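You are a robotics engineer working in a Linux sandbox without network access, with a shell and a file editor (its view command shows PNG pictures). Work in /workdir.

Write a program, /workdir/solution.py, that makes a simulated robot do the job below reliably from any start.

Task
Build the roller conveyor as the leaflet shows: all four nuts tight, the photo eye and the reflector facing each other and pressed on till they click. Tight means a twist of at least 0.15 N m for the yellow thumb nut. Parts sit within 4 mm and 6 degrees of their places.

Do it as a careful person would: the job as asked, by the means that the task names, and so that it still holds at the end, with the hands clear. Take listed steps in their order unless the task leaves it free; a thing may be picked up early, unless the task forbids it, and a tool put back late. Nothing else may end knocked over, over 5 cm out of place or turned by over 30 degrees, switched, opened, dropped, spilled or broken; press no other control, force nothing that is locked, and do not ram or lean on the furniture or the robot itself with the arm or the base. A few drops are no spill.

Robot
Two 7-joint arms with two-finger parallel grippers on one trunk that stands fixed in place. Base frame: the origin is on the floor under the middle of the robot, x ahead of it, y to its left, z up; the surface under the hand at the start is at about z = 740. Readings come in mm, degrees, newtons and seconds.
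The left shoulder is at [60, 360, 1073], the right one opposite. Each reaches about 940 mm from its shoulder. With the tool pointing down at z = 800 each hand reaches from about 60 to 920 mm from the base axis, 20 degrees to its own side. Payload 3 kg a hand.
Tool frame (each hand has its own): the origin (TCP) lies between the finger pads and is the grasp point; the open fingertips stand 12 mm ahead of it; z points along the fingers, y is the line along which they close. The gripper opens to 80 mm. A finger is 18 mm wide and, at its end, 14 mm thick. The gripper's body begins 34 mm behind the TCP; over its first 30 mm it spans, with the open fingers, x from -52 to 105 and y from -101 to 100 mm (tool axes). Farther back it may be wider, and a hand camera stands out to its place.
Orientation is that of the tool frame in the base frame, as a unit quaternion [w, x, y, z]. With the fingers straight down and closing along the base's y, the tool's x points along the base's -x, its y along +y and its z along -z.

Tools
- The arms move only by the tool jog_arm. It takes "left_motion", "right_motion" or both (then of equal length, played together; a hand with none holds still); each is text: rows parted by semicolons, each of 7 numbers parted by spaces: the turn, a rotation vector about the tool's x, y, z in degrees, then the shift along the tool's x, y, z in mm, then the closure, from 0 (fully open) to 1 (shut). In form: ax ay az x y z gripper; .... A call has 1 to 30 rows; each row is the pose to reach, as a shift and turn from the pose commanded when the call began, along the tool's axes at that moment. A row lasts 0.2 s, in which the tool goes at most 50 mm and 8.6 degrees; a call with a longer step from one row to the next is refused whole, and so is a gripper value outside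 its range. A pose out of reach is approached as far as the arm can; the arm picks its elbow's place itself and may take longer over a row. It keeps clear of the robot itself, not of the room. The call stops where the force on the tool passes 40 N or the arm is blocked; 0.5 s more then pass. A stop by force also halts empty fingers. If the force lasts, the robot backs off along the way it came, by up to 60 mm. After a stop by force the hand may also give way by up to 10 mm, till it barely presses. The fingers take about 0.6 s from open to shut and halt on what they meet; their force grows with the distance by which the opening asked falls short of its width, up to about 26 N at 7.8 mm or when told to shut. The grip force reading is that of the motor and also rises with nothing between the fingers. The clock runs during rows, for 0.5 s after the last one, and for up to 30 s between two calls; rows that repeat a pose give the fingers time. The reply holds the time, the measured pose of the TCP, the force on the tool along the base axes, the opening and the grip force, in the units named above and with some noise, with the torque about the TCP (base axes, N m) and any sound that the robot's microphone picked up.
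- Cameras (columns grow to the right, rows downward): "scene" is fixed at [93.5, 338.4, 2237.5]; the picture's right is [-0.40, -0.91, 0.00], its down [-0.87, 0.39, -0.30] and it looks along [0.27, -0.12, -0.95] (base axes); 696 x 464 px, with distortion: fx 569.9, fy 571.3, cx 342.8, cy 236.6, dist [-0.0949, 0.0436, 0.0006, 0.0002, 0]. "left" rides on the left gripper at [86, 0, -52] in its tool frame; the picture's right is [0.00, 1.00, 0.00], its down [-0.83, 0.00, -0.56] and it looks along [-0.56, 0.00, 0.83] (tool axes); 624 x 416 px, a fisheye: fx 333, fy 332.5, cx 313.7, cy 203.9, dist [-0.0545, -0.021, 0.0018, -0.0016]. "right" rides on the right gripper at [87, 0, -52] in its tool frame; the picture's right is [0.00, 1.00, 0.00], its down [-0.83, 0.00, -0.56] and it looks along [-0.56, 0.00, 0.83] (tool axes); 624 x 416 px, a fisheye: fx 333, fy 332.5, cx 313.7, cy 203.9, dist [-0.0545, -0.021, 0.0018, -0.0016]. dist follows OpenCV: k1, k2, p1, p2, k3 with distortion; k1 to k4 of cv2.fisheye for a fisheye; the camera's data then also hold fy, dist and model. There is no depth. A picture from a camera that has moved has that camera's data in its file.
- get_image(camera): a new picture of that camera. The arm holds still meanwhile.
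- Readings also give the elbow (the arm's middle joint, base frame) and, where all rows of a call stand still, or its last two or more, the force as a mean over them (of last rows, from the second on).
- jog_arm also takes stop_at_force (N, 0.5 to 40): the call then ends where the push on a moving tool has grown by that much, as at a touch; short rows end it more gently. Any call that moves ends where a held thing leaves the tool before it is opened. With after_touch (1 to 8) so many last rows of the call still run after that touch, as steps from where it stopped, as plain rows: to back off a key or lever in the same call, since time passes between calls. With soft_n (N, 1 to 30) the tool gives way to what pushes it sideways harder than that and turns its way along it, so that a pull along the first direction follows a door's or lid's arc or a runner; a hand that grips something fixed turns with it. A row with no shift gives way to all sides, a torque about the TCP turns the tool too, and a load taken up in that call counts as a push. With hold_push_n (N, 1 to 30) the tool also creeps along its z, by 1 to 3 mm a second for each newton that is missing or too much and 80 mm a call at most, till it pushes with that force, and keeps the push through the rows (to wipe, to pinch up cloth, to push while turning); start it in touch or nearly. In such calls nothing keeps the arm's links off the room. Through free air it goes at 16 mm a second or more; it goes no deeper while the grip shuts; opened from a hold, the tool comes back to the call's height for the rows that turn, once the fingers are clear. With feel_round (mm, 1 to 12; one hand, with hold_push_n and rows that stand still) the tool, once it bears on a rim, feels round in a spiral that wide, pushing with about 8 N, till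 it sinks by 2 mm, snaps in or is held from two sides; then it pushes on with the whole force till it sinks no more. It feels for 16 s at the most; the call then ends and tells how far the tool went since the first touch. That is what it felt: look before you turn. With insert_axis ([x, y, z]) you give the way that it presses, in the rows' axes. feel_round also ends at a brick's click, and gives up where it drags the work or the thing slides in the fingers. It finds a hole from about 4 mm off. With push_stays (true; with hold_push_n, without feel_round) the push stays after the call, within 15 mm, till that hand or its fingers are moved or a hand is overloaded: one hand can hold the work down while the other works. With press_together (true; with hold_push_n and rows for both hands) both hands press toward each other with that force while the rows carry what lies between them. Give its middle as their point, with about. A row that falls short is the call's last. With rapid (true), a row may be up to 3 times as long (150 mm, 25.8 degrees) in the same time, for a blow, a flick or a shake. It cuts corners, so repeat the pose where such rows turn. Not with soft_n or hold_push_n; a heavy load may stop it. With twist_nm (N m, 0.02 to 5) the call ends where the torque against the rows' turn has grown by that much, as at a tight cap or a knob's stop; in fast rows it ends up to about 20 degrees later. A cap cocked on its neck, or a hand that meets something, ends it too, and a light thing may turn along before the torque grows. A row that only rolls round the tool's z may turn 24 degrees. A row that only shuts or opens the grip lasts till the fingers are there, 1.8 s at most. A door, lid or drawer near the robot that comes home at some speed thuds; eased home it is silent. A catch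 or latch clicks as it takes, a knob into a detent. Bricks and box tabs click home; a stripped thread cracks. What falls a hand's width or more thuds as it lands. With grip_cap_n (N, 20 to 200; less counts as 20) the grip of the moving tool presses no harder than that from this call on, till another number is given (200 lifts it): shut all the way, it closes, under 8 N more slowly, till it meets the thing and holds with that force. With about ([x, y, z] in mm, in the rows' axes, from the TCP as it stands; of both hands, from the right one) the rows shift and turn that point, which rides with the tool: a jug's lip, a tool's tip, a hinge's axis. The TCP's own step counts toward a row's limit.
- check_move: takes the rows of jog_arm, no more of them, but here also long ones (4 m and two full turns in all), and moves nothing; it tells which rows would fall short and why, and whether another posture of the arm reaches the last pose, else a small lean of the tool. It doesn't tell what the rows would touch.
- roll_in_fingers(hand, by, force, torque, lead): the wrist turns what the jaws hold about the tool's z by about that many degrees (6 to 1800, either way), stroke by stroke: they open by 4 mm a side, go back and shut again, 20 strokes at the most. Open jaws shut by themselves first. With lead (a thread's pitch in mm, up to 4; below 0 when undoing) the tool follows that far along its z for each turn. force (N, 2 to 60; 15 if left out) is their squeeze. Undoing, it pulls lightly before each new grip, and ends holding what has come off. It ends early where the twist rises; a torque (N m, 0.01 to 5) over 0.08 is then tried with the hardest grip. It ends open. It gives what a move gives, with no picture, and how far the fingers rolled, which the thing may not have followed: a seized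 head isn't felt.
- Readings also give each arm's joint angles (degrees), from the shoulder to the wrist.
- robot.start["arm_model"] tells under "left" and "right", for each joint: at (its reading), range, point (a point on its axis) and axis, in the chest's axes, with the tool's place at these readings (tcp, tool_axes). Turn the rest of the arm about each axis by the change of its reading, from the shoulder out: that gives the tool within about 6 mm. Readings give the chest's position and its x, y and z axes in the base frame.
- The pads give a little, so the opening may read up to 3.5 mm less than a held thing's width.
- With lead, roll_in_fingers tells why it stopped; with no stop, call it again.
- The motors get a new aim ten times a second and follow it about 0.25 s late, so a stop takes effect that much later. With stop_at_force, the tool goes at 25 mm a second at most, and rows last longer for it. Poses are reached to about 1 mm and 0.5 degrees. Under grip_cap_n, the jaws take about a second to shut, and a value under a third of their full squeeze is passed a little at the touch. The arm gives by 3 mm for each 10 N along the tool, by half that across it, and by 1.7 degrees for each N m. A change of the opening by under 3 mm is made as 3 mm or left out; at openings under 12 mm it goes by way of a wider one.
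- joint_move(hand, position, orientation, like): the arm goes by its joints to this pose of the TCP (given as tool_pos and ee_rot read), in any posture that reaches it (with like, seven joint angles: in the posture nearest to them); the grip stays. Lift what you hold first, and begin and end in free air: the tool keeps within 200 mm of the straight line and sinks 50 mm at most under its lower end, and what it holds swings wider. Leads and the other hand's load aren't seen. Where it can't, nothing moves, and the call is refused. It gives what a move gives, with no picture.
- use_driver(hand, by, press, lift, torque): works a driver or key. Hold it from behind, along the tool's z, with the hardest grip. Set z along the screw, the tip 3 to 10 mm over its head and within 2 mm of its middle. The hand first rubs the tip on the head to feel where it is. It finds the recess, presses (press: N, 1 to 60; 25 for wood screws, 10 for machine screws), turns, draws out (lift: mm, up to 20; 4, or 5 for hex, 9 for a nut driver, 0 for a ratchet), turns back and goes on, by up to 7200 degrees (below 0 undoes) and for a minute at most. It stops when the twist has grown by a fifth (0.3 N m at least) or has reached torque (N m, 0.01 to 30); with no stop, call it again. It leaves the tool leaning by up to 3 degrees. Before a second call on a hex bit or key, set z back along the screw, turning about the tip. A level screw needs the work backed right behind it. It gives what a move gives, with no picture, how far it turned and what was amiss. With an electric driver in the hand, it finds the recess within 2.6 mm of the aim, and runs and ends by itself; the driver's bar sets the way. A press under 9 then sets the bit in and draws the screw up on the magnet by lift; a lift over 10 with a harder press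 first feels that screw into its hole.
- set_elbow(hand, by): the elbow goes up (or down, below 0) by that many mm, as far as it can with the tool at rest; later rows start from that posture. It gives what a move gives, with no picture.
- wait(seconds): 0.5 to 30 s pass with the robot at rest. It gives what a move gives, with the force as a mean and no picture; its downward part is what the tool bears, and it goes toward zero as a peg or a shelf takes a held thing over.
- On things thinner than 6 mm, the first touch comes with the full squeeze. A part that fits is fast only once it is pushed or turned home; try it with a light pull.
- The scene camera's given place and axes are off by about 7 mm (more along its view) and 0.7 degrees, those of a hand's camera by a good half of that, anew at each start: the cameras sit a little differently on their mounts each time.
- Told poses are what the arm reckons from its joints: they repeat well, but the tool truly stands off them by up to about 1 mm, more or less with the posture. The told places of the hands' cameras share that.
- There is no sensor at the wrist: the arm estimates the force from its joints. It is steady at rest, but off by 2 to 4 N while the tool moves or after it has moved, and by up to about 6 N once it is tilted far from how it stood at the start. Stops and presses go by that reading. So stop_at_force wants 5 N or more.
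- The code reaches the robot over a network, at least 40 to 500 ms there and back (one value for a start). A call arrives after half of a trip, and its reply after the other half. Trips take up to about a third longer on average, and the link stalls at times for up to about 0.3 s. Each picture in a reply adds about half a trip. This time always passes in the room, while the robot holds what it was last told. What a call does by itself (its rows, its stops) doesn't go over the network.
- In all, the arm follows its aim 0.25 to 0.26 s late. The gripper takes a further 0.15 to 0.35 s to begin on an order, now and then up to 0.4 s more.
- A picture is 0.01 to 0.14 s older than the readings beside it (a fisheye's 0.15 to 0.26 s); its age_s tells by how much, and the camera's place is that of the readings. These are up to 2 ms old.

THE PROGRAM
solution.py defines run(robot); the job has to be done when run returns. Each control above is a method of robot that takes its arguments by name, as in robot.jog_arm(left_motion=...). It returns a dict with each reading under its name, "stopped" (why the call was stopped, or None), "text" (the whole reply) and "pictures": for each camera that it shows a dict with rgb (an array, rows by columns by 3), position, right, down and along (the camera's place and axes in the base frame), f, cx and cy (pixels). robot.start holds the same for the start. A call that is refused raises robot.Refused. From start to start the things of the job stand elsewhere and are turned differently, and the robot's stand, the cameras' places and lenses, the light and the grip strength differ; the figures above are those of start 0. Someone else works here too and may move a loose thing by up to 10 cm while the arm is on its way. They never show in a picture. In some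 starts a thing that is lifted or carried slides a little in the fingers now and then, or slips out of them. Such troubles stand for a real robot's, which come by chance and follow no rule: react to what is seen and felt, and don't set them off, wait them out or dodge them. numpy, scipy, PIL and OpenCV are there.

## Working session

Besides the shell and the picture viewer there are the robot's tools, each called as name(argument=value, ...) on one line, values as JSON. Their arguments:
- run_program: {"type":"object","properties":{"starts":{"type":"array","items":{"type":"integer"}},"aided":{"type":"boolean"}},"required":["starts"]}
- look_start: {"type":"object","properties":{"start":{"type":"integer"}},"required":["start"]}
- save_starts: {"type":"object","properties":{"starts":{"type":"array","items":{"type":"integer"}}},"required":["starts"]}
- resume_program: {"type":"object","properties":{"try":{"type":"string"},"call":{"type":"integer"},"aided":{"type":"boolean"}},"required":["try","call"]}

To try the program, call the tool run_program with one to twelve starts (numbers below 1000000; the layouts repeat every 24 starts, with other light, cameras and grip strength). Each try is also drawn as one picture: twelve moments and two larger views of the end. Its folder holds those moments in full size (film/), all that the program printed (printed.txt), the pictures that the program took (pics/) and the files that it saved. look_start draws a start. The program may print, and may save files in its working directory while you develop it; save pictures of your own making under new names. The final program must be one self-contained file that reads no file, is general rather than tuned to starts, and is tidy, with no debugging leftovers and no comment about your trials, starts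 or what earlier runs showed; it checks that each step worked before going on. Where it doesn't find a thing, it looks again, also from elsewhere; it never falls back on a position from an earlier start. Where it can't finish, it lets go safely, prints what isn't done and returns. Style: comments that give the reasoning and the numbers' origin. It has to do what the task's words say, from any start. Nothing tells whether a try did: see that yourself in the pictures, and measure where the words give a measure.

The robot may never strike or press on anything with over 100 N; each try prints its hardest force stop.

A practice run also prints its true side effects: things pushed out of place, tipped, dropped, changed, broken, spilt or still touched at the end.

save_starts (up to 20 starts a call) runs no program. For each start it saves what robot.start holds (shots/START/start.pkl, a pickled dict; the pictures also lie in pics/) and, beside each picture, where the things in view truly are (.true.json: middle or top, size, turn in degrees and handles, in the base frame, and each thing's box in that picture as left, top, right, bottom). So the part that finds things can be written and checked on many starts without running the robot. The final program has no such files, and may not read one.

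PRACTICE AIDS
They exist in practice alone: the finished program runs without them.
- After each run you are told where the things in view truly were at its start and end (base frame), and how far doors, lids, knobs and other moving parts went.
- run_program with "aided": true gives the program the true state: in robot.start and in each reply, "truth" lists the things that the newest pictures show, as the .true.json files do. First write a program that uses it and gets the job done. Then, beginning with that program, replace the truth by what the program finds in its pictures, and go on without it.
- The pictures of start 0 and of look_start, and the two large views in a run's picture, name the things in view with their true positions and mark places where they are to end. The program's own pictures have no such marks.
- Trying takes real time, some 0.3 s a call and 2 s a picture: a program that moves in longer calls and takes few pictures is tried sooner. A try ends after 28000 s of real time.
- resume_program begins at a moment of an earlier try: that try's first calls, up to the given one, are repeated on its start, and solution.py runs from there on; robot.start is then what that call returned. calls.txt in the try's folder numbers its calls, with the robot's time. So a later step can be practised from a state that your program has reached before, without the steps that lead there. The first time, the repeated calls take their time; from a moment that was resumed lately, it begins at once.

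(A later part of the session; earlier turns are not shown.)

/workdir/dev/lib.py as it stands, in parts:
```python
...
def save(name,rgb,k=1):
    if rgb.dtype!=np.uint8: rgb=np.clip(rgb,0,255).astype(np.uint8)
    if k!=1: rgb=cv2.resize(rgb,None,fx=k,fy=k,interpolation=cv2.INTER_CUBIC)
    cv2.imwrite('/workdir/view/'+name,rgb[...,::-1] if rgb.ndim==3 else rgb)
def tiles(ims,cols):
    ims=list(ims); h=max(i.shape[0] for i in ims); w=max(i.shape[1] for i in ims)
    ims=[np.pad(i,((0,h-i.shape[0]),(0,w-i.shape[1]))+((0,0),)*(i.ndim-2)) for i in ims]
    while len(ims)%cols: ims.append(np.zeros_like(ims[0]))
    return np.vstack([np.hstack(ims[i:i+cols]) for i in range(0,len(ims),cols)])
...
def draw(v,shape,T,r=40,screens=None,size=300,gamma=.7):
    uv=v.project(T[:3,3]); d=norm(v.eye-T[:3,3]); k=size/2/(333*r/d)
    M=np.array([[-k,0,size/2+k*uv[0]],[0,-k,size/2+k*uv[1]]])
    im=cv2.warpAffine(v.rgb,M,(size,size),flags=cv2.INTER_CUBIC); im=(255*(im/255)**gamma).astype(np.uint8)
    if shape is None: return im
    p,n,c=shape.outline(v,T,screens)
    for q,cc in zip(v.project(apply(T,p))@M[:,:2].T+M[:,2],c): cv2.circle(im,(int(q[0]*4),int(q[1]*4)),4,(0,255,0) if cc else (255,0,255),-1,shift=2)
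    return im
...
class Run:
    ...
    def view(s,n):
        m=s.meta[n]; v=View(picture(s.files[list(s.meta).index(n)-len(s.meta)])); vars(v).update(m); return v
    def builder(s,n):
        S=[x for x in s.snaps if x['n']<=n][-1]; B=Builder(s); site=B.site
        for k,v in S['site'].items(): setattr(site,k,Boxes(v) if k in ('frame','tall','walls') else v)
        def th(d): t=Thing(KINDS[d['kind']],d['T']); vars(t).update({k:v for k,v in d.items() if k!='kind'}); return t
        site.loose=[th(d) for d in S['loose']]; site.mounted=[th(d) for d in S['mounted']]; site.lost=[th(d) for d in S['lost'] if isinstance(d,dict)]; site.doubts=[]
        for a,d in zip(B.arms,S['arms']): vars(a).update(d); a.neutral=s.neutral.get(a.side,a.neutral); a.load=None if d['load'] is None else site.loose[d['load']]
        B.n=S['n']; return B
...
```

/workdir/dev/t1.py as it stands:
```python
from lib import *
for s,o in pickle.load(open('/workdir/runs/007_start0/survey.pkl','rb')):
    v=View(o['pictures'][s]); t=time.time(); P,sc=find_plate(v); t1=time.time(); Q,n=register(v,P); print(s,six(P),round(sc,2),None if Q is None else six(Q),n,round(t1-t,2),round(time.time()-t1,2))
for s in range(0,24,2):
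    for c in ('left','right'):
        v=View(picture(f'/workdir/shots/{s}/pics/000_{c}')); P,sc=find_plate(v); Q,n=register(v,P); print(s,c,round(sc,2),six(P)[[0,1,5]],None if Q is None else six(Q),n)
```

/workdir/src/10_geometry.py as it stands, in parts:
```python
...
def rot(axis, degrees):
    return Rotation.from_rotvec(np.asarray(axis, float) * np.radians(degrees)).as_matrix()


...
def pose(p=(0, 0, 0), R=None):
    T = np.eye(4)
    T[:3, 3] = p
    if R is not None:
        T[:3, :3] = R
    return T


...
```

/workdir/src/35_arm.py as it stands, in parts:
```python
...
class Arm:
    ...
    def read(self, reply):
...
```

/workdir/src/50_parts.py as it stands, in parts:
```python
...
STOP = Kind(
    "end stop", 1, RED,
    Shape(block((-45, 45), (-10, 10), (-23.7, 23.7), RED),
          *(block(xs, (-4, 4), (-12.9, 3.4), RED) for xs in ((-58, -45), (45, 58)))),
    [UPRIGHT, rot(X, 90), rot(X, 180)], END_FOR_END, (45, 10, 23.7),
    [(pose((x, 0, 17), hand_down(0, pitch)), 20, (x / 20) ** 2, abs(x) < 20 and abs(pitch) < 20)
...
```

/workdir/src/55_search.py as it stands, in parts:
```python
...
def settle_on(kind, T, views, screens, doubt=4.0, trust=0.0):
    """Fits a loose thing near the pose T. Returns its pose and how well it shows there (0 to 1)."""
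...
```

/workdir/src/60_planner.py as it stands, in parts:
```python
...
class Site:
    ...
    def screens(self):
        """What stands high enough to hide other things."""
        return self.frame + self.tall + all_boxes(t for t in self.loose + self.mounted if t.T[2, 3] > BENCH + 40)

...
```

```bash
cd /workdir; cat src/65_pilot.py src/80_builder.py
```

```text
class Pilot:
    """Takes the hands through free air. One arm works at a time while the other waits at its side."""

    def __init__(self, site, arms):
        self.site, self.arms = site, arms

    def travel(self, arm, T):
        self.park(*(other for other in self.arms if other is not arm))
        self.fly(arm, T)

    def park(self, *arms):
        for arm in sorted(arms, key=lambda arm: abs(arm.T[1, 3])):
            if apart(arm.T, PARK[arm.side])[0] > 10:
                self.fly(arm, PARK[arm.side])

    def fly(self, arm, T):
        """Straight up, across at the lowest height that is clear, and straight down to T."""
        site = self.site
        # If need be, it leaves it to the robot to keep one arm off the other.
        for around, level, inward in product((site.around(arm), site.tall + site.walls), range(860, 1141, 40), (0, 100)):
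            up, over = raised(arm.aim, level), raised(T, level)
            # Beside a wall or the leaflet the hand first draws in, to have room for turning.
            start, end = (shifted(P, inward * unit(((480, 0, 0) - P[:3, 3]) * (1, 1, 0))) for P in (up, over))
            sides = np.array([shifted(P, share * (Q - P)[:3, 3])
                              for P, Q in ((up, start), (over, end)) for share in (0, 0.3, 0.6, 1)])
            if not self.is_clear(arm, sides, around):
                continue
            (first,), _ = arm.kin.solve(start[None], arm.q)
            last, reached = arm.kin.solve(np.array([end, over]))
            if not (reached.all() and self.hops(arm, first, last[0], around)):
                continue
            self.straight(arm, up, start)
            hops = self.hops(arm, arm.q, last[0], around)
            if hops:
                for q in hops[1:-1]:
                    arm.swing(arm.kin.poses(q[None])[0], q)
                arm.swing(end, last[0])
                return self.straight(arm, over, T)
        raise Setback(f"the {arm.side} arm has no free way")

    @staticmethod
    def straight(arm, *poses):
        for T in poses:
            if apart(arm.aim, T)[0] > 0.5:
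                arm.move(T, 150)

    def is_clear(self, arm, poses, around):
        body = arm.body()
        return (body.clearance(poses, self.site.things(arm.load), 18.0).min() > 17
                and body.clearance(poses, around + COLUMNS, 1.0).min() > 0)

    def hops(self, arm, first, last, around):
        """Postures from the first to the last between which the arm swings freely; none if it cannot."""
        # At most 60 degrees a joint keep the arm close to the path that was checked.
        count = int(np.abs((last - first) * (1, 1, 1, 1, 1, 1, 0.5)).max() / 60) + 1
        route = np.linspace(first, last, count * (2 if arm.load else 1) + 1)
        if arm.load:        # a load is best kept on the straight line, not swung out toward the bench's edge
            poses = arm.kin.poses(route)
            poses[:, :3, 3] = np.linspace(poses[0, :3, 3], poses[-1, :3, 3], len(poses))
            between, reached = arm.kin.solve(poses[1:-1], route[1:-1])
            if reached.all() and np.abs(between - route[1:-1]).max() < 30:
                route[1:-1] = between
        path = np.vstack([np.linspace(a, b, int(np.abs(b - a).max() / 3) + 2) for a, b in zip(route, route[1:])])
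        free = arm.kin.gap(path, around).min() > -10 and self.is_clear(arm, arm.kin.poses(path), around)
        return list(route) if free else []
class Builder:
    """Takes the parts to their seats in the leaflet's order, and checks each before the next."""

    def __init__(self, robot):
        self.site = Site()
        self.arms = [Arm(robot, side) for side in ("left", "right")]
        self.planner = Planner(self.site, self.arms)
        self.pilot = Pilot(self.site, self.arms)
        self.lookout = Lookout(self.site, self.arms, self.planner, self.pilot)

    def close_in(self, move, hand, opening):
        """Brings the hand over its pose at a thing, with two looks on the way. Returns that pose, corrected."""
        arm, thing, planned, views = move.arm, move.thing, move.thing.T, []
        self.pilot.travel(arm, shifted(hand, 110 * Z))
        arm.fingers(opening)
        for height, reach, wanted in ((110, 130, thing), (40, 45, None)):      # at 40 mm it lies in the hand's shade
            if views:
                arm.move(shifted(thing.T @ inv(planned) @ hand, height * Z))
            views.append(arm.look())
            self.lookout.refresh(views, hand[:3, 3], reach + thing.boxes().gap(hand[:3, 3]), wanted)
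            shift, turn = apart(thing.T @ inv(planned) @ hand, hand)
            if thing not in self.site.loose or shift > 10 or turn > 10:
                raise Setback(f"the {thing.kind.name} does not lie as it did")
        return thing.T @ inv(planned) @ hand

    @staticmethod
    def descend(arm, hand, room):
        """The last stretch down beside a thing: as exact as the room asks, and ended by a light touch."""
        arm.settle(shifted(hand, 25 * Z), np.clip(room / 3, 0.4, 1.0))
        if arm.lower(hand[2, 3], 8, 20) and arm.T[2, 3] > hand[2, 3] + 1.5:
            arm.move(shifted(arm.aim, 30 * Z))
            raise Setback(f"the {arm.side} fingers met something on their way down")

    def widest(self, thing, hand, width, least, most):
        """The opening that leaves the fingers as much room to the part as to its neighbours, and that room."""
        obstacles, openings = self.site.obstacles(thing), np.arange(width + least, min(width + most, 80) + 1, 1.0)
        rooms = [min(hand_boxes(o).clearance(hand[None], obstacles, 12.0)[0], (o - width) / 2) for o in openings]
        return openings[np.argmax(rooms)], max(rooms)

    def pick(self, move):
        arm, thing = move.arm, move.thing
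        grip = inv(move.take) @ thing.T
        opening, _ = self.widest(thing, move.take, move.width, 4, 22)
        hand = self.close_in(move, move.take, opening)
        better, room = self.widest(thing, hand, move.width, 4, 22)
        if room < 0.7:
            raise Setback(f"there is no room for the fingers at the {thing.kind.name}")
        if abs(better - opening) >= 3:          # the gripper makes no smaller steps
            arm.fingers(better)
        self.descend(arm, hand, room)
        arm.fingers(0)
        if not -3 < arm.width - move.width < 2:
            width = arm.width
            arm.fingers(max(better, width + 4))
            raise Setback(f"the fingers closed to {width} mm and not on the {thing.kind.name}")
        arm.load, arm.grip = thing, shifted(grip, (inv(arm.T) @ thing.T - grip)[:3, 3] * (1, 0, 1))
        draw = way_out(thing.kind, thing.T, self.site.obstacles(thing))
        if draw is None or draw.any() and arm.glide(shifted(arm.aim, draw + Z), 30, stop_at_force=15):
            self.release(arm)
            raise Setback(f"the {thing.kind.name} is caught under something")

    def carry(self, arm, hand):
        arm.move(shifted(arm.aim, 20 * Z), 50)      # slowly while it is among its neighbours
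        self.pilot.travel(arm, hand)

    def release(self, arm):
        """Opens the fingers as far as there is room, and draws them off along their pads."""
        opening, _ = self.widest(arm.load, arm.T, arm.width + 1, 2.5, 12)
        arm.load = None
        arm.fingers(opening)
        across = arm.aim[:3, 1]
        arm.move(shifted(arm.aim, 15 * unit(Z - across[2] * across)), 40)
        arm.move(shifted(arm.aim, 45 * Z))

    def put_down(self, arm, target):
        """Sets the load on the bench by touch, and looks how it has come to lie."""
        thing = arm.load
        self.carry(arm, shifted(target @ inv(arm.grip), 45 * Z))
        seen = self.lookout.sight_load(arm, arm.look())
        hand = target @ inv(arm.grip)
        arm.move(shifted(hand, 40 * Z), 50)
        arm.lower(hand[2, 3] - 2, 6)
        if seen and arm.T[2, 3] > hand[2, 3] + 5 and thing.misses < 6:
            arm.move(shifted(arm.aim, 30 * Z))
            raise Setback(f"something lies where the {thing.kind.name} was to go")
        thing.T = settled(thing.kind, target)
        self.release(arm)
        self.lookout.refresh([arm.look()], target[:3, 3], 10)

    def hand_over(self, giver, held, hand):
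        """Holds the load out at one pose for the other hand to take at the other, and to set upright on the bench."""
        taker, = (arm for arm in self.arms if arm is not giver)
        width = giver.load.kind.widths[0]
        self.carry(giver, held)
        back = pose((0, 0, -170))       # from this far the hands have room to turn
        self.pilot.fly(taker, hand @ back)
        taker.fingers(width + 14)
        try:
            taker.move(hand @ pose((0, 0, -30)))
            taker.move(hand, stop_at_force=10)
            taker.fingers(0)
            if abs(taker.width - width) > 3:
                taker.fingers(width + 14)
                raise Setback(f"the other hand has not got the {giver.load.kind.name}")
            taker.load, taker.grip, giver.load = giver.load, inv(taker.T) @ giver.T @ giver.grip, None
            giver.fingers(giver.width + 12)
        finally:
            empty = giver if taker.load else taker
            empty.move(empty.aim @ back)
        self.pilot.park(giver)
        self.put_down(taker, self.planner.resting_place(taker))

    def push(self, move):
        """Slides a thing along with the shut fingers."""
        arm, thing = move.arm, move.thing
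        start = self.close_in(move, move.start, 0)
        stroke = start[:3, :3] @ move.start[:3, :3].T @ move.stroke
        path = np.array([shifted(start, share * stroke) for share in np.linspace(0, 1, 9)])
        room = hand_boxes(0).clearance(path, self.site.obstacles(thing), 3.0).min()
        if room < 0.3:
            raise Setback(f"there is no room to push the {thing.kind.name}")
        self.descend(arm, start, room)
        drags = thing.boxes().gap(apply(start, 12 * Z)) < 1     # the fingertips stand on its top
        if drags:
            arm.move(shifted(arm.aim, -2.3 * Z), 10)            # which presses with about 7 N
        stopped = arm.glide(shifted(arm.aim, stroke), 20, stop_at_force=15 if drags else 10)
        way = unit(stroke)
        thing.T = shifted(thing.T, max((arm.T - start)[:3, 3] @ way - 3, 0) * way)
        arm.move(shifted(arm.aim, -2 * way + 2 * Z), 20)
        arm.move(shifted(arm.aim, 90 * Z))
        self.lookout.refresh([arm.look()], thing.T[:3, 3], 90)
        if stopped:
            raise Setback(f"the {thing.kind.name} does not slide freely")

    def mount(self, arm, target, seat):
        """Gets the held part into its seat and checks it there."""
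        site, thing = self.site, arm.load
        hand = target @ inv(arm.grip)
        # A part that was left in or on its seat needs only to be pressed or screwed home.
        if apart(arm.T, shifted(hand, 3 * Z))[0] > 7 or not self.engage(arm, hand):
            self.offer(arm, target)
        tight = thing.kind is not NUT or self.tighten(arm)
        thing.T = site.plate @ seat
        site.loose.remove(thing)
        site.mounted.append(thing)
        self.release(arm)
        if not tight:
            raise GivenUp("a nut does not get tight")
        self.lookout.check_seat(thing, [arm.look()])

    def offer(self, arm, target):
        """Carries the held part over its seat and lowers it in, with frame and part sighted in one picture."""
        kind, plate = arm.load.kind, self.site.plate
        place = inv(plate) @ target
        self.carry(arm, shifted(target @ inv(arm.grip), (kind.rise + 45) * Z))
        # The picture leaves most doubt along the hand's x, which is near its line of sight.
        for aside in ((0, 0), (0, 0), (1, 0), (-1, 0), (0, 0.8), (0, -0.8), (2, 0), (-2, 0)):
            view = arm.look()
            plate = self.lookout.sight_frame(view, plate)
            if not self.lookout.sight_load(arm, view):
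                raise Setback(f"the {kind.name} is not in the fingers as it should be")
            hand = plate @ place @ inv(arm.grip)
            hand = shifted(hand, level_frame(hand)[:3, :2] @ aside)
            arm.settle(shifted(hand, kind.rise * Z), 0.35)
            if self.engage(arm, hand):
                return
            arm.move(shifted(arm.aim, kind.rise * Z), 30)
            arm.move(shifted(hand, (kind.rise + 45) * Z))
        raise Setback(f"the {kind.name} does not go into its seat")

    @staticmethod
    def engage(arm, hand):
        """Goes down till the part bears. Tells whether it is deep enough, has clicked or has caught its thread."""
        kind = arm.load.kind
        arm.lower(hand[2, 3] - kind.push / 3, kind.push, 10)        # the arm gives 3 mm for 10 N
        if kind in SENSORS and 4 < arm.T[2, 3] - hand[2, 3] < 11:   # on the top of its post, 8 mm over the seat
            arm.feel_in(kind.push + 5)
        if kind is NUT and arm.T[2, 3] < hand[2, 3] + 12:           # a nut meets its stud 6.5 mm over the rail
            arm.glide(arm.turned(90), 200, hold_push_n=4)
            arm.resync()
            return arm.is_held_fast()
        if kind not in SENSORS:
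            return arm.T[2, 3] < hand[2, 3] + 2.5
        for force in (20, 26):
            if "snap" not in arm.heard and arm.T[2, 3] < hand[2, 3] + 5:
                arm.lower(arm.aim[2, 3] - force / 3, force, 8)
        return "snap" in arm.heard

    @staticmethod
    def tighten(arm):
        """Runs the nut down its six turns, 900 degrees to a call, and wrings it till it takes more than the task asks."""
        for call in range(8):
            stopped = arm.roll(1800 if call < 2 else 400)
            if arm.width < 5:
                return False
            # The roll's own stop goes by a noisy reading and may leave less than the 0.15 N m.
            if (stopped or call >= 2) and arm.wring() > 0.18:
                return True
        return False

    def recover(self):
        """After a setback: puts down what a hand still holds, and finds anew the things that were concerned."""
        site = self.site
        for arm in self.arms:
            if arm.load and arm.width < 5:
                arm.load.T, arm.load = arm.T, None
            if arm.load:
                with self.attempt(arm.load):
                    self.put_down(arm, self.planner.resting_place(arm))
        while site.doubts:
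            thing, spot = site.doubts.pop()
            if thing in site.loose:
                site.strike_off(thing)
            self.lookout.review(spot)
        self.lookout.search()

    @contextmanager
    def attempt(self, thing):
        """Notes a setback against the thing and the place where it was."""
        spot = thing.T[:3, 3]
        try:
            yield
        except Setback:
            thing.misses += 1
            self.site.doubts = [(thing, spot)]
            raise

    def perform(self, move, seat=None):
        with self.attempt(move.thing):
            if isinstance(move, Push):
                return self.push(move)
            self.pick(move)
            if isinstance(move, Handover):
                self.hand_over(move.arm, *move.hands)
            elif seat is None:
                self.put_down(move.arm, move.target)
            else:
                self.mount(move.arm, move.target, seat)

    def fill(self, kind, seat, seats):
        """Gets a part of this kind into the seat, one of the seats of a step, whatever has to be moved first."""
        site, planner, precautions, searches = self.site, self.planner, 4 * (seat is seats[0]), 3
        for _ in range(24):
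            try:
                self.recover()
                seated = site.occupant(seat)
                if seated:          # the setback came after the part was let go
                    return self.lookout.check_seat(seated, [])
                # What has fallen onto the frame comes first: it is in the way, and would soon be covered.
                strays = [thing for thing in site.loose if over_plate(thing.T, site.frame)]
                things = [t for t in strays if t.kind is kind] or [t for t in site.loose if t.kind is kind]
                if not things and not searches:
                    raise GivenUp(f"no {kind.name} is to be seen")
                if not things:
                    searches -= 1
                    self.lookout.take_stock(60)
                    continue
                move, mounts = precautions and planner.precaution(kind, seats), False
                precautions = precautions - 1 if move else 0
                move = move or planner.make_room([t for t in strays if t.kind is not kind])
                if not move:
                    move, mounts = planner.next_move(things, seat)
                move = move or planner.make_room(things)
                if not move:
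                    raise GivenUp(f"no {kind.name} can be reached")
                self.perform(move, seat if mounts else None)
                if mounts:
                    return
            except Setback as setback:
                print("Trying again:", setback)
        raise GivenUp(f"the {kind.name} could not be mounted")

    def build(self):
        persist(self.lookout.take_bearings)
        persist(self.lookout.take_stock)
        if any(self.site.missing().values()):       # an overlooked thing could be knocked long before it is needed
            persist(lambda: self.lookout.take_stock(60))
        for task in self.site.empty_seats():
            self.fill(*task)

    def stand_down(self):
        """Puts down what a hand still holds, if need be just where it is, and takes both hands away."""
        for arm in self.arms:
            with suppress(GivenUp):
                persist(lambda: arm.load and self.put_down(arm, self.planner.resting_place(arm)))
            if arm.load:
                with suppress(Setback):
                    arm.lower(BENCH, 6)
                    self.release(arm)
        with suppress(GivenUp):
            persist(lambda: self.pilot.park(*self.arms))


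def persist(step):
    """Tries a step up to three times."""
    for _ in range(3):
        try:
            return step()
        except Setback as setback:
            reason = str(setback)
            print("Trying again:", reason)
    raise GivenUp(reason)


def run(robot):
    builder = Builder(robot)
    try:
        builder.build()
        print("The conveyor is built.")
    except GivenUp as reason:
        done = Counter(thing.kind for thing in builder.site.mounted)
        left = [f"{kind.count - done[kind]} x {kind.name}" for kind in PARTS if done[kind] < kind.count]
        print(f"Not finished: {reason}. Not mounted:", ", ".join(left) or "nothing")
    finally:
        builder.stand_down()
```

```bash
cd /workdir; cat dev/sub.py dev/trace.py; cat dev/lg.py; cat dev/stress2.py; cat /tmp/t1.py
```

```text
def sub(path,old,new,count=1):
    path=path if '/' in path else '/workdir/src/'+[f for f in __import__('os').listdir('/workdir/src') if f.startswith(path)][0]
    s=open(path).read(); assert old in s,(path,old); open(path,'w').write(s.replace(old,new,count))


# ---- development tracing ----
import pickle, time, os, sys, traceback, io
np.set_printoptions(suppress=True, precision=1, linewidth=200)
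cv2.setNumThreads(1)
KINDS = {k.name: k for k in PARTS + (TRAY,)}
class Tap:
    def __init__(s, robot):
        s.r, s.start, s.Refused, s.n, s.truth, s.t = robot, robot.start, robot.Refused, 0, {}, 0
        s.f = open('replies.pkl', 'wb'); s.keep('start', {}, robot.start)
    def keep(s, name, args, o):
        if isinstance(o, dict):
            s.t = o.get('t', s.t)
            o = dict(o, pictures={k: {a: b for a, b in v.items() if a != 'rgb'} for k, v in o['pictures'].items()})
        pickle.dump((name, args, o), s.f); s.f.flush()
    def __getattr__(s, name):
        def call(**a):
            s.n += 1
            if s.n > BUDGET: raise RuntimeError('call budget spent')
            try: o = getattr(s.r, name)(**a)
            except s.Refused as e:
                log('REFUSED', name, e); s.keep(name, a, str(e)); raise
            s.keep(name, a, o)
            heard = [l for l in o['text'].split('\n') if l.startswith('heard')]
            if heard or (o['stopped'] and 'as much as was asked' not in o['stopped']): log('  !', name, (o['stopped'] or '')[:150], *heard)
            return o
        return call
TAP = None; B = None; LOG = None; BUDGET = 1450
def log(*a): print(f'[{TAP.n if TAP else 0} {TAP.t if TAP else 0:.0f}s]', *a, flush=True, file=LOG)
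def six(T): return np.r_[T[:3, 3], turn_vector(T[:3, :3])]
def at(T): return '(%.0f,%.0f,%.0f)' % tuple(T[:3, 3])
def wrap_method(cls, name, before=None, after=None):
    f = getattr(cls, name)
    def g(*a, **k):
        c = before(*a, **k) if before else None
        r = f(*a, **k)
        if after: after(r, c, *a, **k)
        return r
    setattr(cls, name, g)
class Pick(pickle.Pickler):
    def persistent_id(s, o):
        return ('kind', o.name) if isinstance(o, Kind) else ('robot',) if isinstance(o, Tap) else None
class Unpick(pickle.Unpickler):
    def persistent_load(s, i): return KINDS[i[1]] if i[0] == 'kind' else TAP
    def find_class(s, m, n): return globals()[n] if m in ('<run_path>', '__main__', 'builtins') and n in globals() else super().find_class(m, n)
def snapshot():
    site = B.site
    d = {k: (v.items if isinstance(v, Boxes) else v) for k, v in vars(site).items() if k not in ('loose', 'mounted', 'lost', 'doubts', 'steps')}
    things = lambda ts: [dict(vars(t), kind=t.kind.name) for t in ts]
    arms = [{k: v for k, v in vars(a).items() if k not in ('robot', 'kin', 'reply', 'load')} | {'load': site.loose.index(a.load) if a.load in site.loose else None} for a in B.arms]
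    with open('snaps.pkl', 'ab') as f:
        pickle.dump(dict(n=TAP.n, site=d, loose=things(site.loose), mounted=things(site.mounted), lost=things(site.lost), arms=arms), f)
def keep_view(r, c, arm):
    r.n = TAP.n; r.side = arm.side
    with open('views.pkl', 'ab') as f: pickle.dump(dict(n=TAP.n, side=arm.side, T=r.T, tool=r.tool, opening=r.opening, neutral=r.neutral, grip=arm.grip if arm.load else None, load=arm.load and arm.load.kind.name), f)
wrap_method(Arm, 'look', after=keep_view)
def stock(r, c, self, *a): log('  missing', {k.name: n for k, n in self.site.missing().items() if n}, 'cpu %.0f' % time.process_time())
wrap_method(Lookout, 'add_things', lambda self, *a, **k: snapshot(), lambda r, c, self, *a, **k: stock(r, c, self))
wrap_method(Lookout, 'identify', after=lambda r, c, self, *a: setattr(self, 'last', r))
def admitted(r, c, self, kind, *a):
    T, score = self.last
    new = len(self.site.loose) > c[0]
    if new: t = self.site.loose[-1]; t.score = score; log('  found', kind.name, at(t.T), '%.0f' % heading(level_frame(t.T)[:3, 0]), 'up', t.T[2, :3], '%.2f' % score, 'checked' * (TAP.n > c[1]))
    elif TAP.n > c[1]: log('  rejected', kind.name, at(T), '%.2f' % score)
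wrap_method(Lookout, 'admit', lambda self, *a: (len(self.site.loose), TAP.n), admitted)
wrap_method(Lookout, 'calibrate', after=lambda r, c, self, arm, side: log('calib', arm.side, six(inv(arm.told_mount) @ arm.mount), arm.bias, self.site.plate[:3, 3]))
wrap_method(Lookout, 'measure_bench', after=lambda r, c, self, v: log('bench', apply(inv(self.site.plate), self.site.bench[0][:3, 3]), self.site.bench[1]))
def refreshed(r, c, self, views, *a):
    for t, T in c:
        if t not in self.site.loose: log('  gone', t.kind.name, at(T))
        elif apart(t.T, T)[0] > 1.5 or apart(t.T, T)[1] > 2: log('  refit', t.kind.name, at(T), (t.T - T)[:3, 3], '%.1f' % apart(t.T, T)[1])
wrap_method(Lookout, 'refresh', lambda self, *a: [(t, t.T) for t in self.site.loose], refreshed)
wrap_method(Lookout, 'sight_load', lambda self, arm, v: arm.grip, lambda r, c, self, arm, v: log('  load' if r else '  LOAD UNSEEN', (arm.grip - c)[:3, 3], turn_vector(arm.grip[:3, :3] @ c[:3, :3].T)))
wrap_method(Lookout, 'sight_frame', after=lambda r, c, self, v, o: r is o and log('  frame not registered'))
wrap_method(Lookout, 'sight_seat', after=lambda r, c, self, t, *a: log('  seat', t.kind.name, (r[0] - t.T)[:3, 3], turn_vector(r[0][:3, :3] @ t.T[:3, :3].T), '%.2f' % r[1]))
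wrap_method(Builder, 'pick', lambda self, m: log('PICK', m.arm.side, m.thing.kind.name, at(m.thing.T), '->', 'other hand' if isinstance(m, Handover) else at(m.target), 'lean %.0f cost %.1f cpu %.0f' % (lean(m.take), m.cost, time.process_time())))
wrap_method(Builder, 'push', lambda self, m: log('PUSH', m.arm.side, m.thing.kind.name, at(m.thing.T), m.stroke, 'lean %.0f cost %.1f cpu %.0f' % (lean(m.start), m.cost, time.process_time())))
def wrap_static(cls, name, after):
    f = getattr(cls, name)
    def g(*a, **k):
        r = f(*a, **k); after(r, *a, **k); return r
    setattr(cls, name, staticmethod(g))
wrap_static(Builder, 'engage', lambda r, arm, hand: log('  insert', r, (arm.T - hand)[:3, 3], 'F', arm.force, 'stop' if arm.reply['stopped'] else ''))
wrap_static(Builder, 'tighten', lambda r, arm: log('  tight', r, at(arm.T)))
wrap_method(Arm, 'feel_in', lambda self, f: self.T, lambda r, c, self, f: log('  felt', (self.T - c)[:3, 3], self.force, self.reply['stopped']))
wrap_method(Arm, 'wring', after=lambda r, c, self: log('  twist %.2f' % r))
wrap_method(Builder, 'put_down', lambda self, arm, T: log('  put down at', at(T)))
_fill = Builder.fill
def fill(self, *a):
    try: _fill(self, *a)
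    except GivenUp as e:
        log('GIVEN UP', e); FAILS.append(str(e))
        raise
FAILS = []; Builder.fill = fill
wrap_method(Builder, 'recover', lambda self: snapshot())
_run = run
def run(robot):
    global TAP, B, LOG
    LOG = open('log.txt', 'w'); out, sys.stdout = sys.stdout, LOG
    TAP = Tap(robot)
    if RESUME:
        g = dict(globals()); exec('import glob,json,re\nnp.set_printoptions' + open('/workdir/dev/lib.py').read().split('np.set_printoptions')[1], g)
        old = g['Run'](RESUME[0]); B = old.builder(RESUME[1]); TAP.n = RESUME[1]; open('origin.txt', 'w').write(old.d.split('/')[-1])
        for a in B.arms:
            a.robot = TAP
            if B.n != RESUME[1]: a.read([r[2] for r in old.replies[:RESUME[1] + 1] if r and 'left_ee_rot' in r[2]][-1]); a.aim = a.T.copy(); a.load = None
        B.lookout.take_bearings = lambda: None; B.site.steps = leaflet_steps([5, 7], 1)
        stock0 = B.lookout.take_stock; B.lookout.take_stock = lambda *a: a and stock0(*a)
    else: B = Builder(TAP)
    try:
        if MODE == 'survey':
            steps = B.lookout.take_bearings(); B.lookout.take_stock(); snapshot()
        elif MODE == 'full':
            cls = Builder; globals()['Builder'] = lambda r: B
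            _run(TAP)
        else: experiment(B)
    except Exception: traceback.print_exc(file=sys.stdout)
    log('end cpu %.0f' % time.process_time())
    sys.stdout = out; L = open('log.txt').read().split('\n')
    print('mounted', len(B.site.mounted), 'setbacks', sum(l.startswith('Trying') for l in L), FAILS, '|', ' | '.join(l[:100] for l in L[-4:-1] if not l.startswith('[') or 'end cpu' in l))
import sys,re,glob
# lg.py RUN FROM TO : compact log
d=sorted(glob.glob(f'/workdir/runs/*start{sys.argv[1]}'))[-1] if '_' not in sys.argv[1] else '/workdir/runs/'+sys.argv[1]
a,b=(int(x) for x in (sys.argv[2:4] or (0,99999))); n=0
for l in open(d+'/log.txt'):
    m=re.match(r'\[(\d+) \d+s\]',l)
    if m: n=int(m[1]); l=f'{n}'+l[m.end():]
    if not a<=n<=b or '  found' in l and n<140 or 'refit tray' in l or '! j' in l and 'heard' not in l: continue
    l=re.sub(r'stopped in row \d+ \(\w+ hand\): |; the commanded.*?(?=heard|$)|\(the readings.*|the \w+ arm was stopped: | cpu \d+','',l.rstrip())
    print(re.sub(r' +',' ',l).replace('[ ','[').replace('Trying again','RETRY')[:140])
BUDGET = 2000
def experiment(B):
    dice = np.random.default_rng(int(abs(TAP.start['left_tool_pos'][0] * 1000 + TAP.start['right_tool_pos'][1] * 77)) + 5)
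    site = B.site
    n = int(dice.integers(0, 8))
    plan = {(BLUE_ROLLER, n + 1) if n < 2 else (GREY_ROLLER, n - 1), (NUT, int(dice.integers(1, 5))), [(RAIL, 1), (RAIL, 2), (STOP, 1), (EYE, 1), (REFLECTOR, 1)][dice.integers(5)]}
    counts, offer = Counter(), B.offer
    def dropping(arm, target):
        kind = arm.load.kind; counts[kind] += 1
        if (kind, counts[kind]) not in plan: return offer(arm, target)
        hand = target @ inv(arm.grip); first = arm.T.copy(); turn = turn_vector(hand[:3, :3] @ first[:3, :3].T)
        for _ in range(400):
            share = dice.uniform(0.0, 1.0); p = first[:3, 3] + share * (hand - first)[:3, 3] + dice.normal(0, 8, 3)
            if (np.abs(apply(inv(site.plate), p))[:2] > (95, 178)).any(): continue
            R = rot(X, dice.uniform(-8, 8)) @ rot(Y, dice.uniform(-8, 8)) @ rot(turn, share) @ first[:3, :3]
            poses = np.array([pose((*p[:2], z), R) for z in range(860, 981, 20)])
            ok = (arm.body().clearance(poses, site.obstacles(arm.load)) > 19) & (B.planner.effort(arm, poses) < 4)
            if ok.any(): break
        else: return offer(arm, target)
        B.carry(arm, poses[ok.argmax()])
        log('DROP', kind.name, at(arm.T), 'plate', apply(inv(site.plate), arm.T[:3, 3]))
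        arm.fingers(arm.width + 25); arm.fingers(0)
        raise Setback('dropped on purpose')
    B.offer = dropping
    persist(B.lookout.take_bearings); persist(B.lookout.take_stock)
    failed = set()
    for task in B.site.empty_seats():
        if task[0] is NUT and sum(t.kind is RAIL for t in B.site.mounted) < 2: continue
        try: B.fill(*task)
        except GivenUp:
            # hide the hopeless one from the choice, but keep it as an obstacle
            for t in [t for t in site.loose if over_plate(t.T, site.frame)]:
                site.loose.remove(t); site.mounted.append(t); log('LEFT', t.kind.name, apply(inv(site.plate), t.T[:3, 3]), t.T[2, :3])
            failed.add(task[0])
            if site.missing()[task[0]]:
                site.lost = []; site.mounted.append(Thing(task[0], pose((0, 2000, 0))))
            def_fill = B.lookout.take_stock; B.lookout.take_stock = lambda *a: None
    B.stand_down()
exec(open('dev/p1.py').read().split('#MAIN')[0])
R=Run('038_start13'); B=R.builder(797); site=B.site; site.steps=leaflet_steps([5,7],1); P=B.planner
t=[t for t in site.loose if t.kind is NUT][0]; print(apply(inv(site.plate),t.T[:3,3]),t.T[2,:3],t.misses)
seat=[s for k,s,ss in site.empty_seats() if k is NUT][0]
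tk=P.takes(t,t.T,site.obstacles(t))
for a in B.arms: print(a.side,[(i,round(float(c),1),round(float(lean(tk[a][1][i])))) for i,c in enumerate(tk[a][0]) if np.isfinite(c)])
print('aside',P.set_aside(t,P.seat_holds(NUT,seat))); print('turn',P.turn_over(t,P.seat_holds(NUT,seat)))
print([len(s) for s in P.pushes(t,t.T,site.obstacles(t))])
print('room',P.set_aside(t,rests=NUT.rests))
ims=[topview(site,0.6)]
R=Run('038_start18'); B=R.builder(760); site=B.site
t=[t for t in site.loose if t.kind is STOP][0]
S=[x for x in R.snaps if x['n']>=749][0]; print(S['n'])
V=[R.view(k) for k in R.meta if 737<k<=760]; print([k for k in R.meta if 737<k<=790])
T=pose((719,-295,750),rot(Z,-168)@rot(X,90))
row=[]
for flip in (0,180):
    T2,sc=settle_on(STOP,T@pose(R=rot(Y,flip)),V[1:3],site.screens()); print(flip,T2[:3,3],sc)
    row+=[draw(v,STOP.shape,T2,70) for v in V[1:5]]
save('q.png',np.vstack([tiles(row,4),np.pad(ims[0],((0,0),(0,1200-ims[0].shape[1]),(0,0)))]))
```

```bash
cd /workdir; cat src/35_arm.py; grep -n -v "^$" runs/038_start18/printed.txt | cut -c1-200 | tail -70
```

```text
class Setback(Exception):
    """A step did not go as planned; a fresh look and another try may mend it."""


class GivenUp(Exception):
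    """A step cannot be done, so the later ones must not be begun."""


class Arm:
    """One arm with its hand and camera. Poses are in the base frame, less this arm's own bias."""

    def __init__(self, robot, side):
        start = robot.start
        self.robot, self.side = robot, side
        self.kin = Kinematics(start["arm_model"][side], pose(start["chest position"], np.array(start["chest axes"]).T))
        self.bias = np.zeros(3)
        self.closure = 0.0
        self.neutral = None             # how this hand's camera renders a plain grey
        self.load = self.grip = None    # the thing in the fingers, and its pose in the tool frame
        self.read(start)
        self.aim = self.T.copy()        # the commanded pose, from which the robot counts its rows
        self.told_mount = inv(self.T) @ View(start["pictures"][side]).told
        self.mount = self.told_mount.copy()

    def read(self, reply):
        w, x, y, z = reply[self.side + "_ee_rot"]
        self.T = pose(np.add(reply[self.side + "_tool_pos"], self.bias), Rotation.from_quat([x, y, z, w]).as_matrix())
        self.q = np.array(reply[self.side + "_joint angles"], float)
        self.force = np.array(reply[self.side + "_ft_force"], float)
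        self.width = float(reply[self.side + "_width"])
        self.heard = " ".join(line for line in reply["text"].split("\n") if line.startswith("heard"))
        self.reply = reply
        return reply["stopped"]

    def play(self, rows, **options):
        text = "; ".join(" ".join(f"{v:.3f}" for v in row) for row in rows)
        try:
            return self.read(self.robot.jog_arm(**{self.side + "_motion": text}, **options))
        except self.robot.Refused as refusal:
            raise Setback(f"a move of the {self.side} arm was refused: {refusal}") from refusal

    def stand(self, **options):
        self.play([np.r_[np.zeros(6), self.closure]] * 2, **options)

    def glide(self, T, speed=100.0, **options):
        """A straight move at `speed` mm/s, where a degree counts as 4 mm; returns why it stopped, if it did."""
        while True:
            step = inv(self.aim) @ T
            whole = np.r_[turn_vector(step[:3, :3]), step[:3, 3]]
            n = int(max(norm(whole[3:]), 4 * norm(whole[:3])) / (0.2 * speed)) + 1
            rows = [np.r_[whole * k / n, self.closure] for k in range(1, min(n, 30) + 1)]
            stopped = self.play(rows, **options)
            self.aim = self.aim @ nudge(np.r_[rows[-1][3:6], rows[-1][:3]])
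            if stopped:
                self.resync()
            if stopped or n <= 30:
                return stopped

    def resync(self):
        """After a call that ended where it chose, the robot counts its rows from about where it stands."""
        turned = norm(turn_vector(self.T[:3, :3] @ self.aim[:3, :3].T)) > 1
        self.aim = pose(self.T[:3, 3], (self.T if turned else self.aim)[:3, :3])

    def move(self, T, speed=100.0, **options):
        # After a stop by force the robot may count from a pose some mm off its own, which one more go mends.
        for _ in range(2):
            stopped = self.glide(T, speed, **options)
            if stopped:
                raise Setback(f"the {self.side} arm was stopped: {stopped}")
            if apart(self.T, T)[0] < 6:
                return
            self.resync()
        raise Setback(f"the {self.side} arm does not get to its pose")

    def settle(self, T, tolerance):
        """Goes to T so that the fingers or their load stand within the tolerance, as seen from above.

        Each move ends off by some tenths of a mm, mostly by chance: so it corrects by a part and goes anew."""
        points = apply(self.grip, self.load.kind.corners) if self.load else 10 * CORNERS
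        offset = np.zeros(6)
        for attempt in range(8):
            guard = {"stop_at_force": 12} if self.load and not attempt else {}      # a seat may be taken already
            self.move(pose(T[:3, 3] + offset[:3] + attempt % 2 * Z, rot(offset[3:], 1) @ T[:3, :3]), 50, **guard)
            if norm((apply(T, points) - apply(self.T, points))[:, :2]).max() < tolerance + 0.04 * attempt:
                break
            offset = 0.6 * (offset + np.r_[(T - self.T)[:3, 3], turn_vector(T[:3, :3] @ self.T[:3, :3].T)])

    def lower(self, level, force, speed=15.0):
        """Straight down to the height `level`, or till it bears with the force; returns why it stopped, if it did."""
        return self.glide(shifted(self.aim, (level - self.aim[2, 3]) * Z), speed, stop_at_force=force)

    def feel_in(self, force):
        """From a rim that the load bears on: feels round for the hole, and presses down into it."""
        self.stand(hold_push_n=force, feel_round=3, insert_axis=(-self.aim[2, :3]).tolist())
        self.resync()

    def turned(self, degrees):
        return self.aim @ pose(R=rot(Z, degrees))

    def roll(self, degrees):
        """Runs a nut down its thread (M6, so a pitch of 1 mm), stroke by stroke. It ends with the fingers open."""
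        stopped = self.read(self.robot.roll_in_fingers(hand=self.side, by=degrees, force=15, torque=0.25, lead=1.0))
        self.resync()
        self.closure = 1 - self.width / 80
        return stopped

    def wring(self):
        """Grips a nut hard and turns on till the pads slip. Returns the twist that the nut has taken, in N m.

        Under load the reading scatters by 0.1 N m and fades within seconds. So it is taken after each of
        several short steps, and against that after a like step with open fingers."""
        opening, twists = self.width, []
        self.move(self.turned(-30))
        for step in range(7):
            self.move(self.turned(7), 40)
            twists.append(self.reply[self.side + "_moment"][2])
            if step == 0:
                self.fingers(0)
        self.fingers(opening)
        return np.mean(twists[2:]) - twists[0]

    def is_held_fast(self):
        """A light pull: whether the load keeps the hand from rising."""
        level = self.T[2, 3]
        self.glide(shifted(self.aim, 5 * Z), 8, stop_at_force=10)
        fast = self.T[2, 3] < level + 1.5
        self.move(shifted(self.aim, (level - self.aim[2, 3]) * Z * fast), 20)
        return fast

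    def swing(self, T, q):
        """Through free air by the joints, into the posture q."""
        x, y, z, w = Rotation.from_matrix(T[:3, :3]).as_quat()
        try:
            stopped = self.read(self.robot.joint_move(hand=self.side, position=(T[:3, 3] - self.bias).tolist(),
                                                      orientation=[w, x, y, z], like=np.asarray(q).tolist()))
        except self.robot.Refused:
            return self.move(T, 150)
        self.aim = T.copy()
        if stopped:
            self.resync()
            raise Setback(f"the {self.side} arm was stopped: {stopped}")

    def fingers(self, opening):
        self.closure = 1 - opening / 80
        self.stand()

    def look(self):
        self.read(self.robot.wait(seconds=0.5))     # a picture is up to 0.26 s old, and has to show the hand at rest
        view = View(self.robot.get_image(camera=self.side)["pictures"][self.side])
        view.tool = shifted(view.told @ inv(self.told_mount), self.bias)
        view.T = view.tool @ self.mount
        view.opening, view.neutral = self.width, self.neutral
        return view

    def body(self):
        """The hand with what it holds, in the tool frame."""
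        return hand_boxes(self.width) + (self.load.kind.shape.boxes.moved(self.grip) if self.load else Boxes())
1:mounted 15 setbacks 4 ['no thumb nut can be reached', 'no thumb nut can be reached', 'no end stop can be reached'] | [904 1774s] end cpu 209
```

```bash
cd /workdir; python dev/lg.py 038_start18 730 904; cat > /tmp/t2.py <<'E'
exec(open('dev/lib.py').read())
R=Run('038_start18'); B=R.builder(745); site=B.site
print([k for k in R.meta if 730<k<=830])
V=[R.view(k) for k in R.meta if 737<k<=775]
T=pose((719,-295,750),rot(Z,-168)@rot(X,90))
row=[]
for flip in (0,180):
    T2,sc=settle_on(STOP,T@pose(R=rot(Y,flip)),V[1:3],site.screens()); print(flip,T2[:3,3],sc)
    row+=[draw(v,STOP.shape,T2,70) for v in V[1:5]]
save('q.png',tiles(row,4))
E
OMP_NUM_THREADS=1 python /tmp/t2.py
```

```text
737 DROP end stop (700,-223,880) plate [-15. -177.7 128.2]
RETRY: dropped on purpose
749 found end stop (719,-295,750) -168 up [0. 1. 0.] 0.85
749 missing {}
749 PICK right end stop (719,-295,750) -> other hand lean 0 cost 6.5
773 put down at (535,15,764)
781 load [0.2 0. 2.3] [0. 2.5 -0.2]
788 refit end stop (535,15,764) [0.5 3.1 -0.1] 0.3
788 PICK right end stop (536,18,764) -> (715,-195,812) lean 0 cost 1.2
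794 refit end stop (536,18,764) [-0.2 1.8 0.1] 0.2
807 load [0.7 0.4 1.3] [-0. -0.7 0.1]
812 insert True [0.4 -0.4 -5.2] F [2.6 -1.5 -1.8]
817 seat end stop [-2.2 -0.1 -5. ] [-0.1 2. -0.3] 0.76
821 seat end stop [-0.5 -0.1 -5.7] [-0.1 -0.1 -0.1] 0.82
825 seat end stop [0.1 -0.3 -8.1] [-0. 0.3 -0.2] 0.94
RETRY: the end stop does not sit in its place
844 found end stop (716,-196,802) 180 up [-0. -0. -1.] 0.91 checked
844 missing {}
844 GIVEN UP no end stop can be reached
844 LEFT end stop [0.4 -150.5 50.5] [-0. -0. -1.]
844 PICK right reflector (471,-170,752) -> (800,-85,837) lean 45 cost 4.3
862 frame not registered
862 load [-0.4 0.3 -0.5] [0. 0. 0.]
865 ! jog_arm it sank and bears again, or is held from two sidesheard: snap
865 felt [-0.1 -1.4 -8.4] [0.3 0.3 1.1] it sank and bears again, or is held from two sides
865 insert True [-0.2 -1.4 -0.7] F [0.3 0.3 1.1] stop
870 seat reflector [-0.2 -0.9 -0.3] [-0.2 0.3 0.6] 0.85
870 PICK right photo eye (755,-555,752) -> (630,-85,837) lean 45 cost 4.9
891 frame not registered
891 load [0.3 0.4 0.4] [-0. -0. 0.1]
897 ! jog_arm heard: snap
897 insert True [-0. -1.2 -0.6] F [-8.5 -6.6 24.2]
902 seat photo eye [-0.2 0.2 -0.9] [0.5 0.2 0.8] 0.92
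904 end
[743, 746, 749, 753, 756, 781, 788, 794, 797, 807, 817, 821, 825, 828]
0 [ 718.83 -294.95  749.86] 0.8418747839049032
180 [ 718.84 -295.04  749.83] 0.8702706339293628
```

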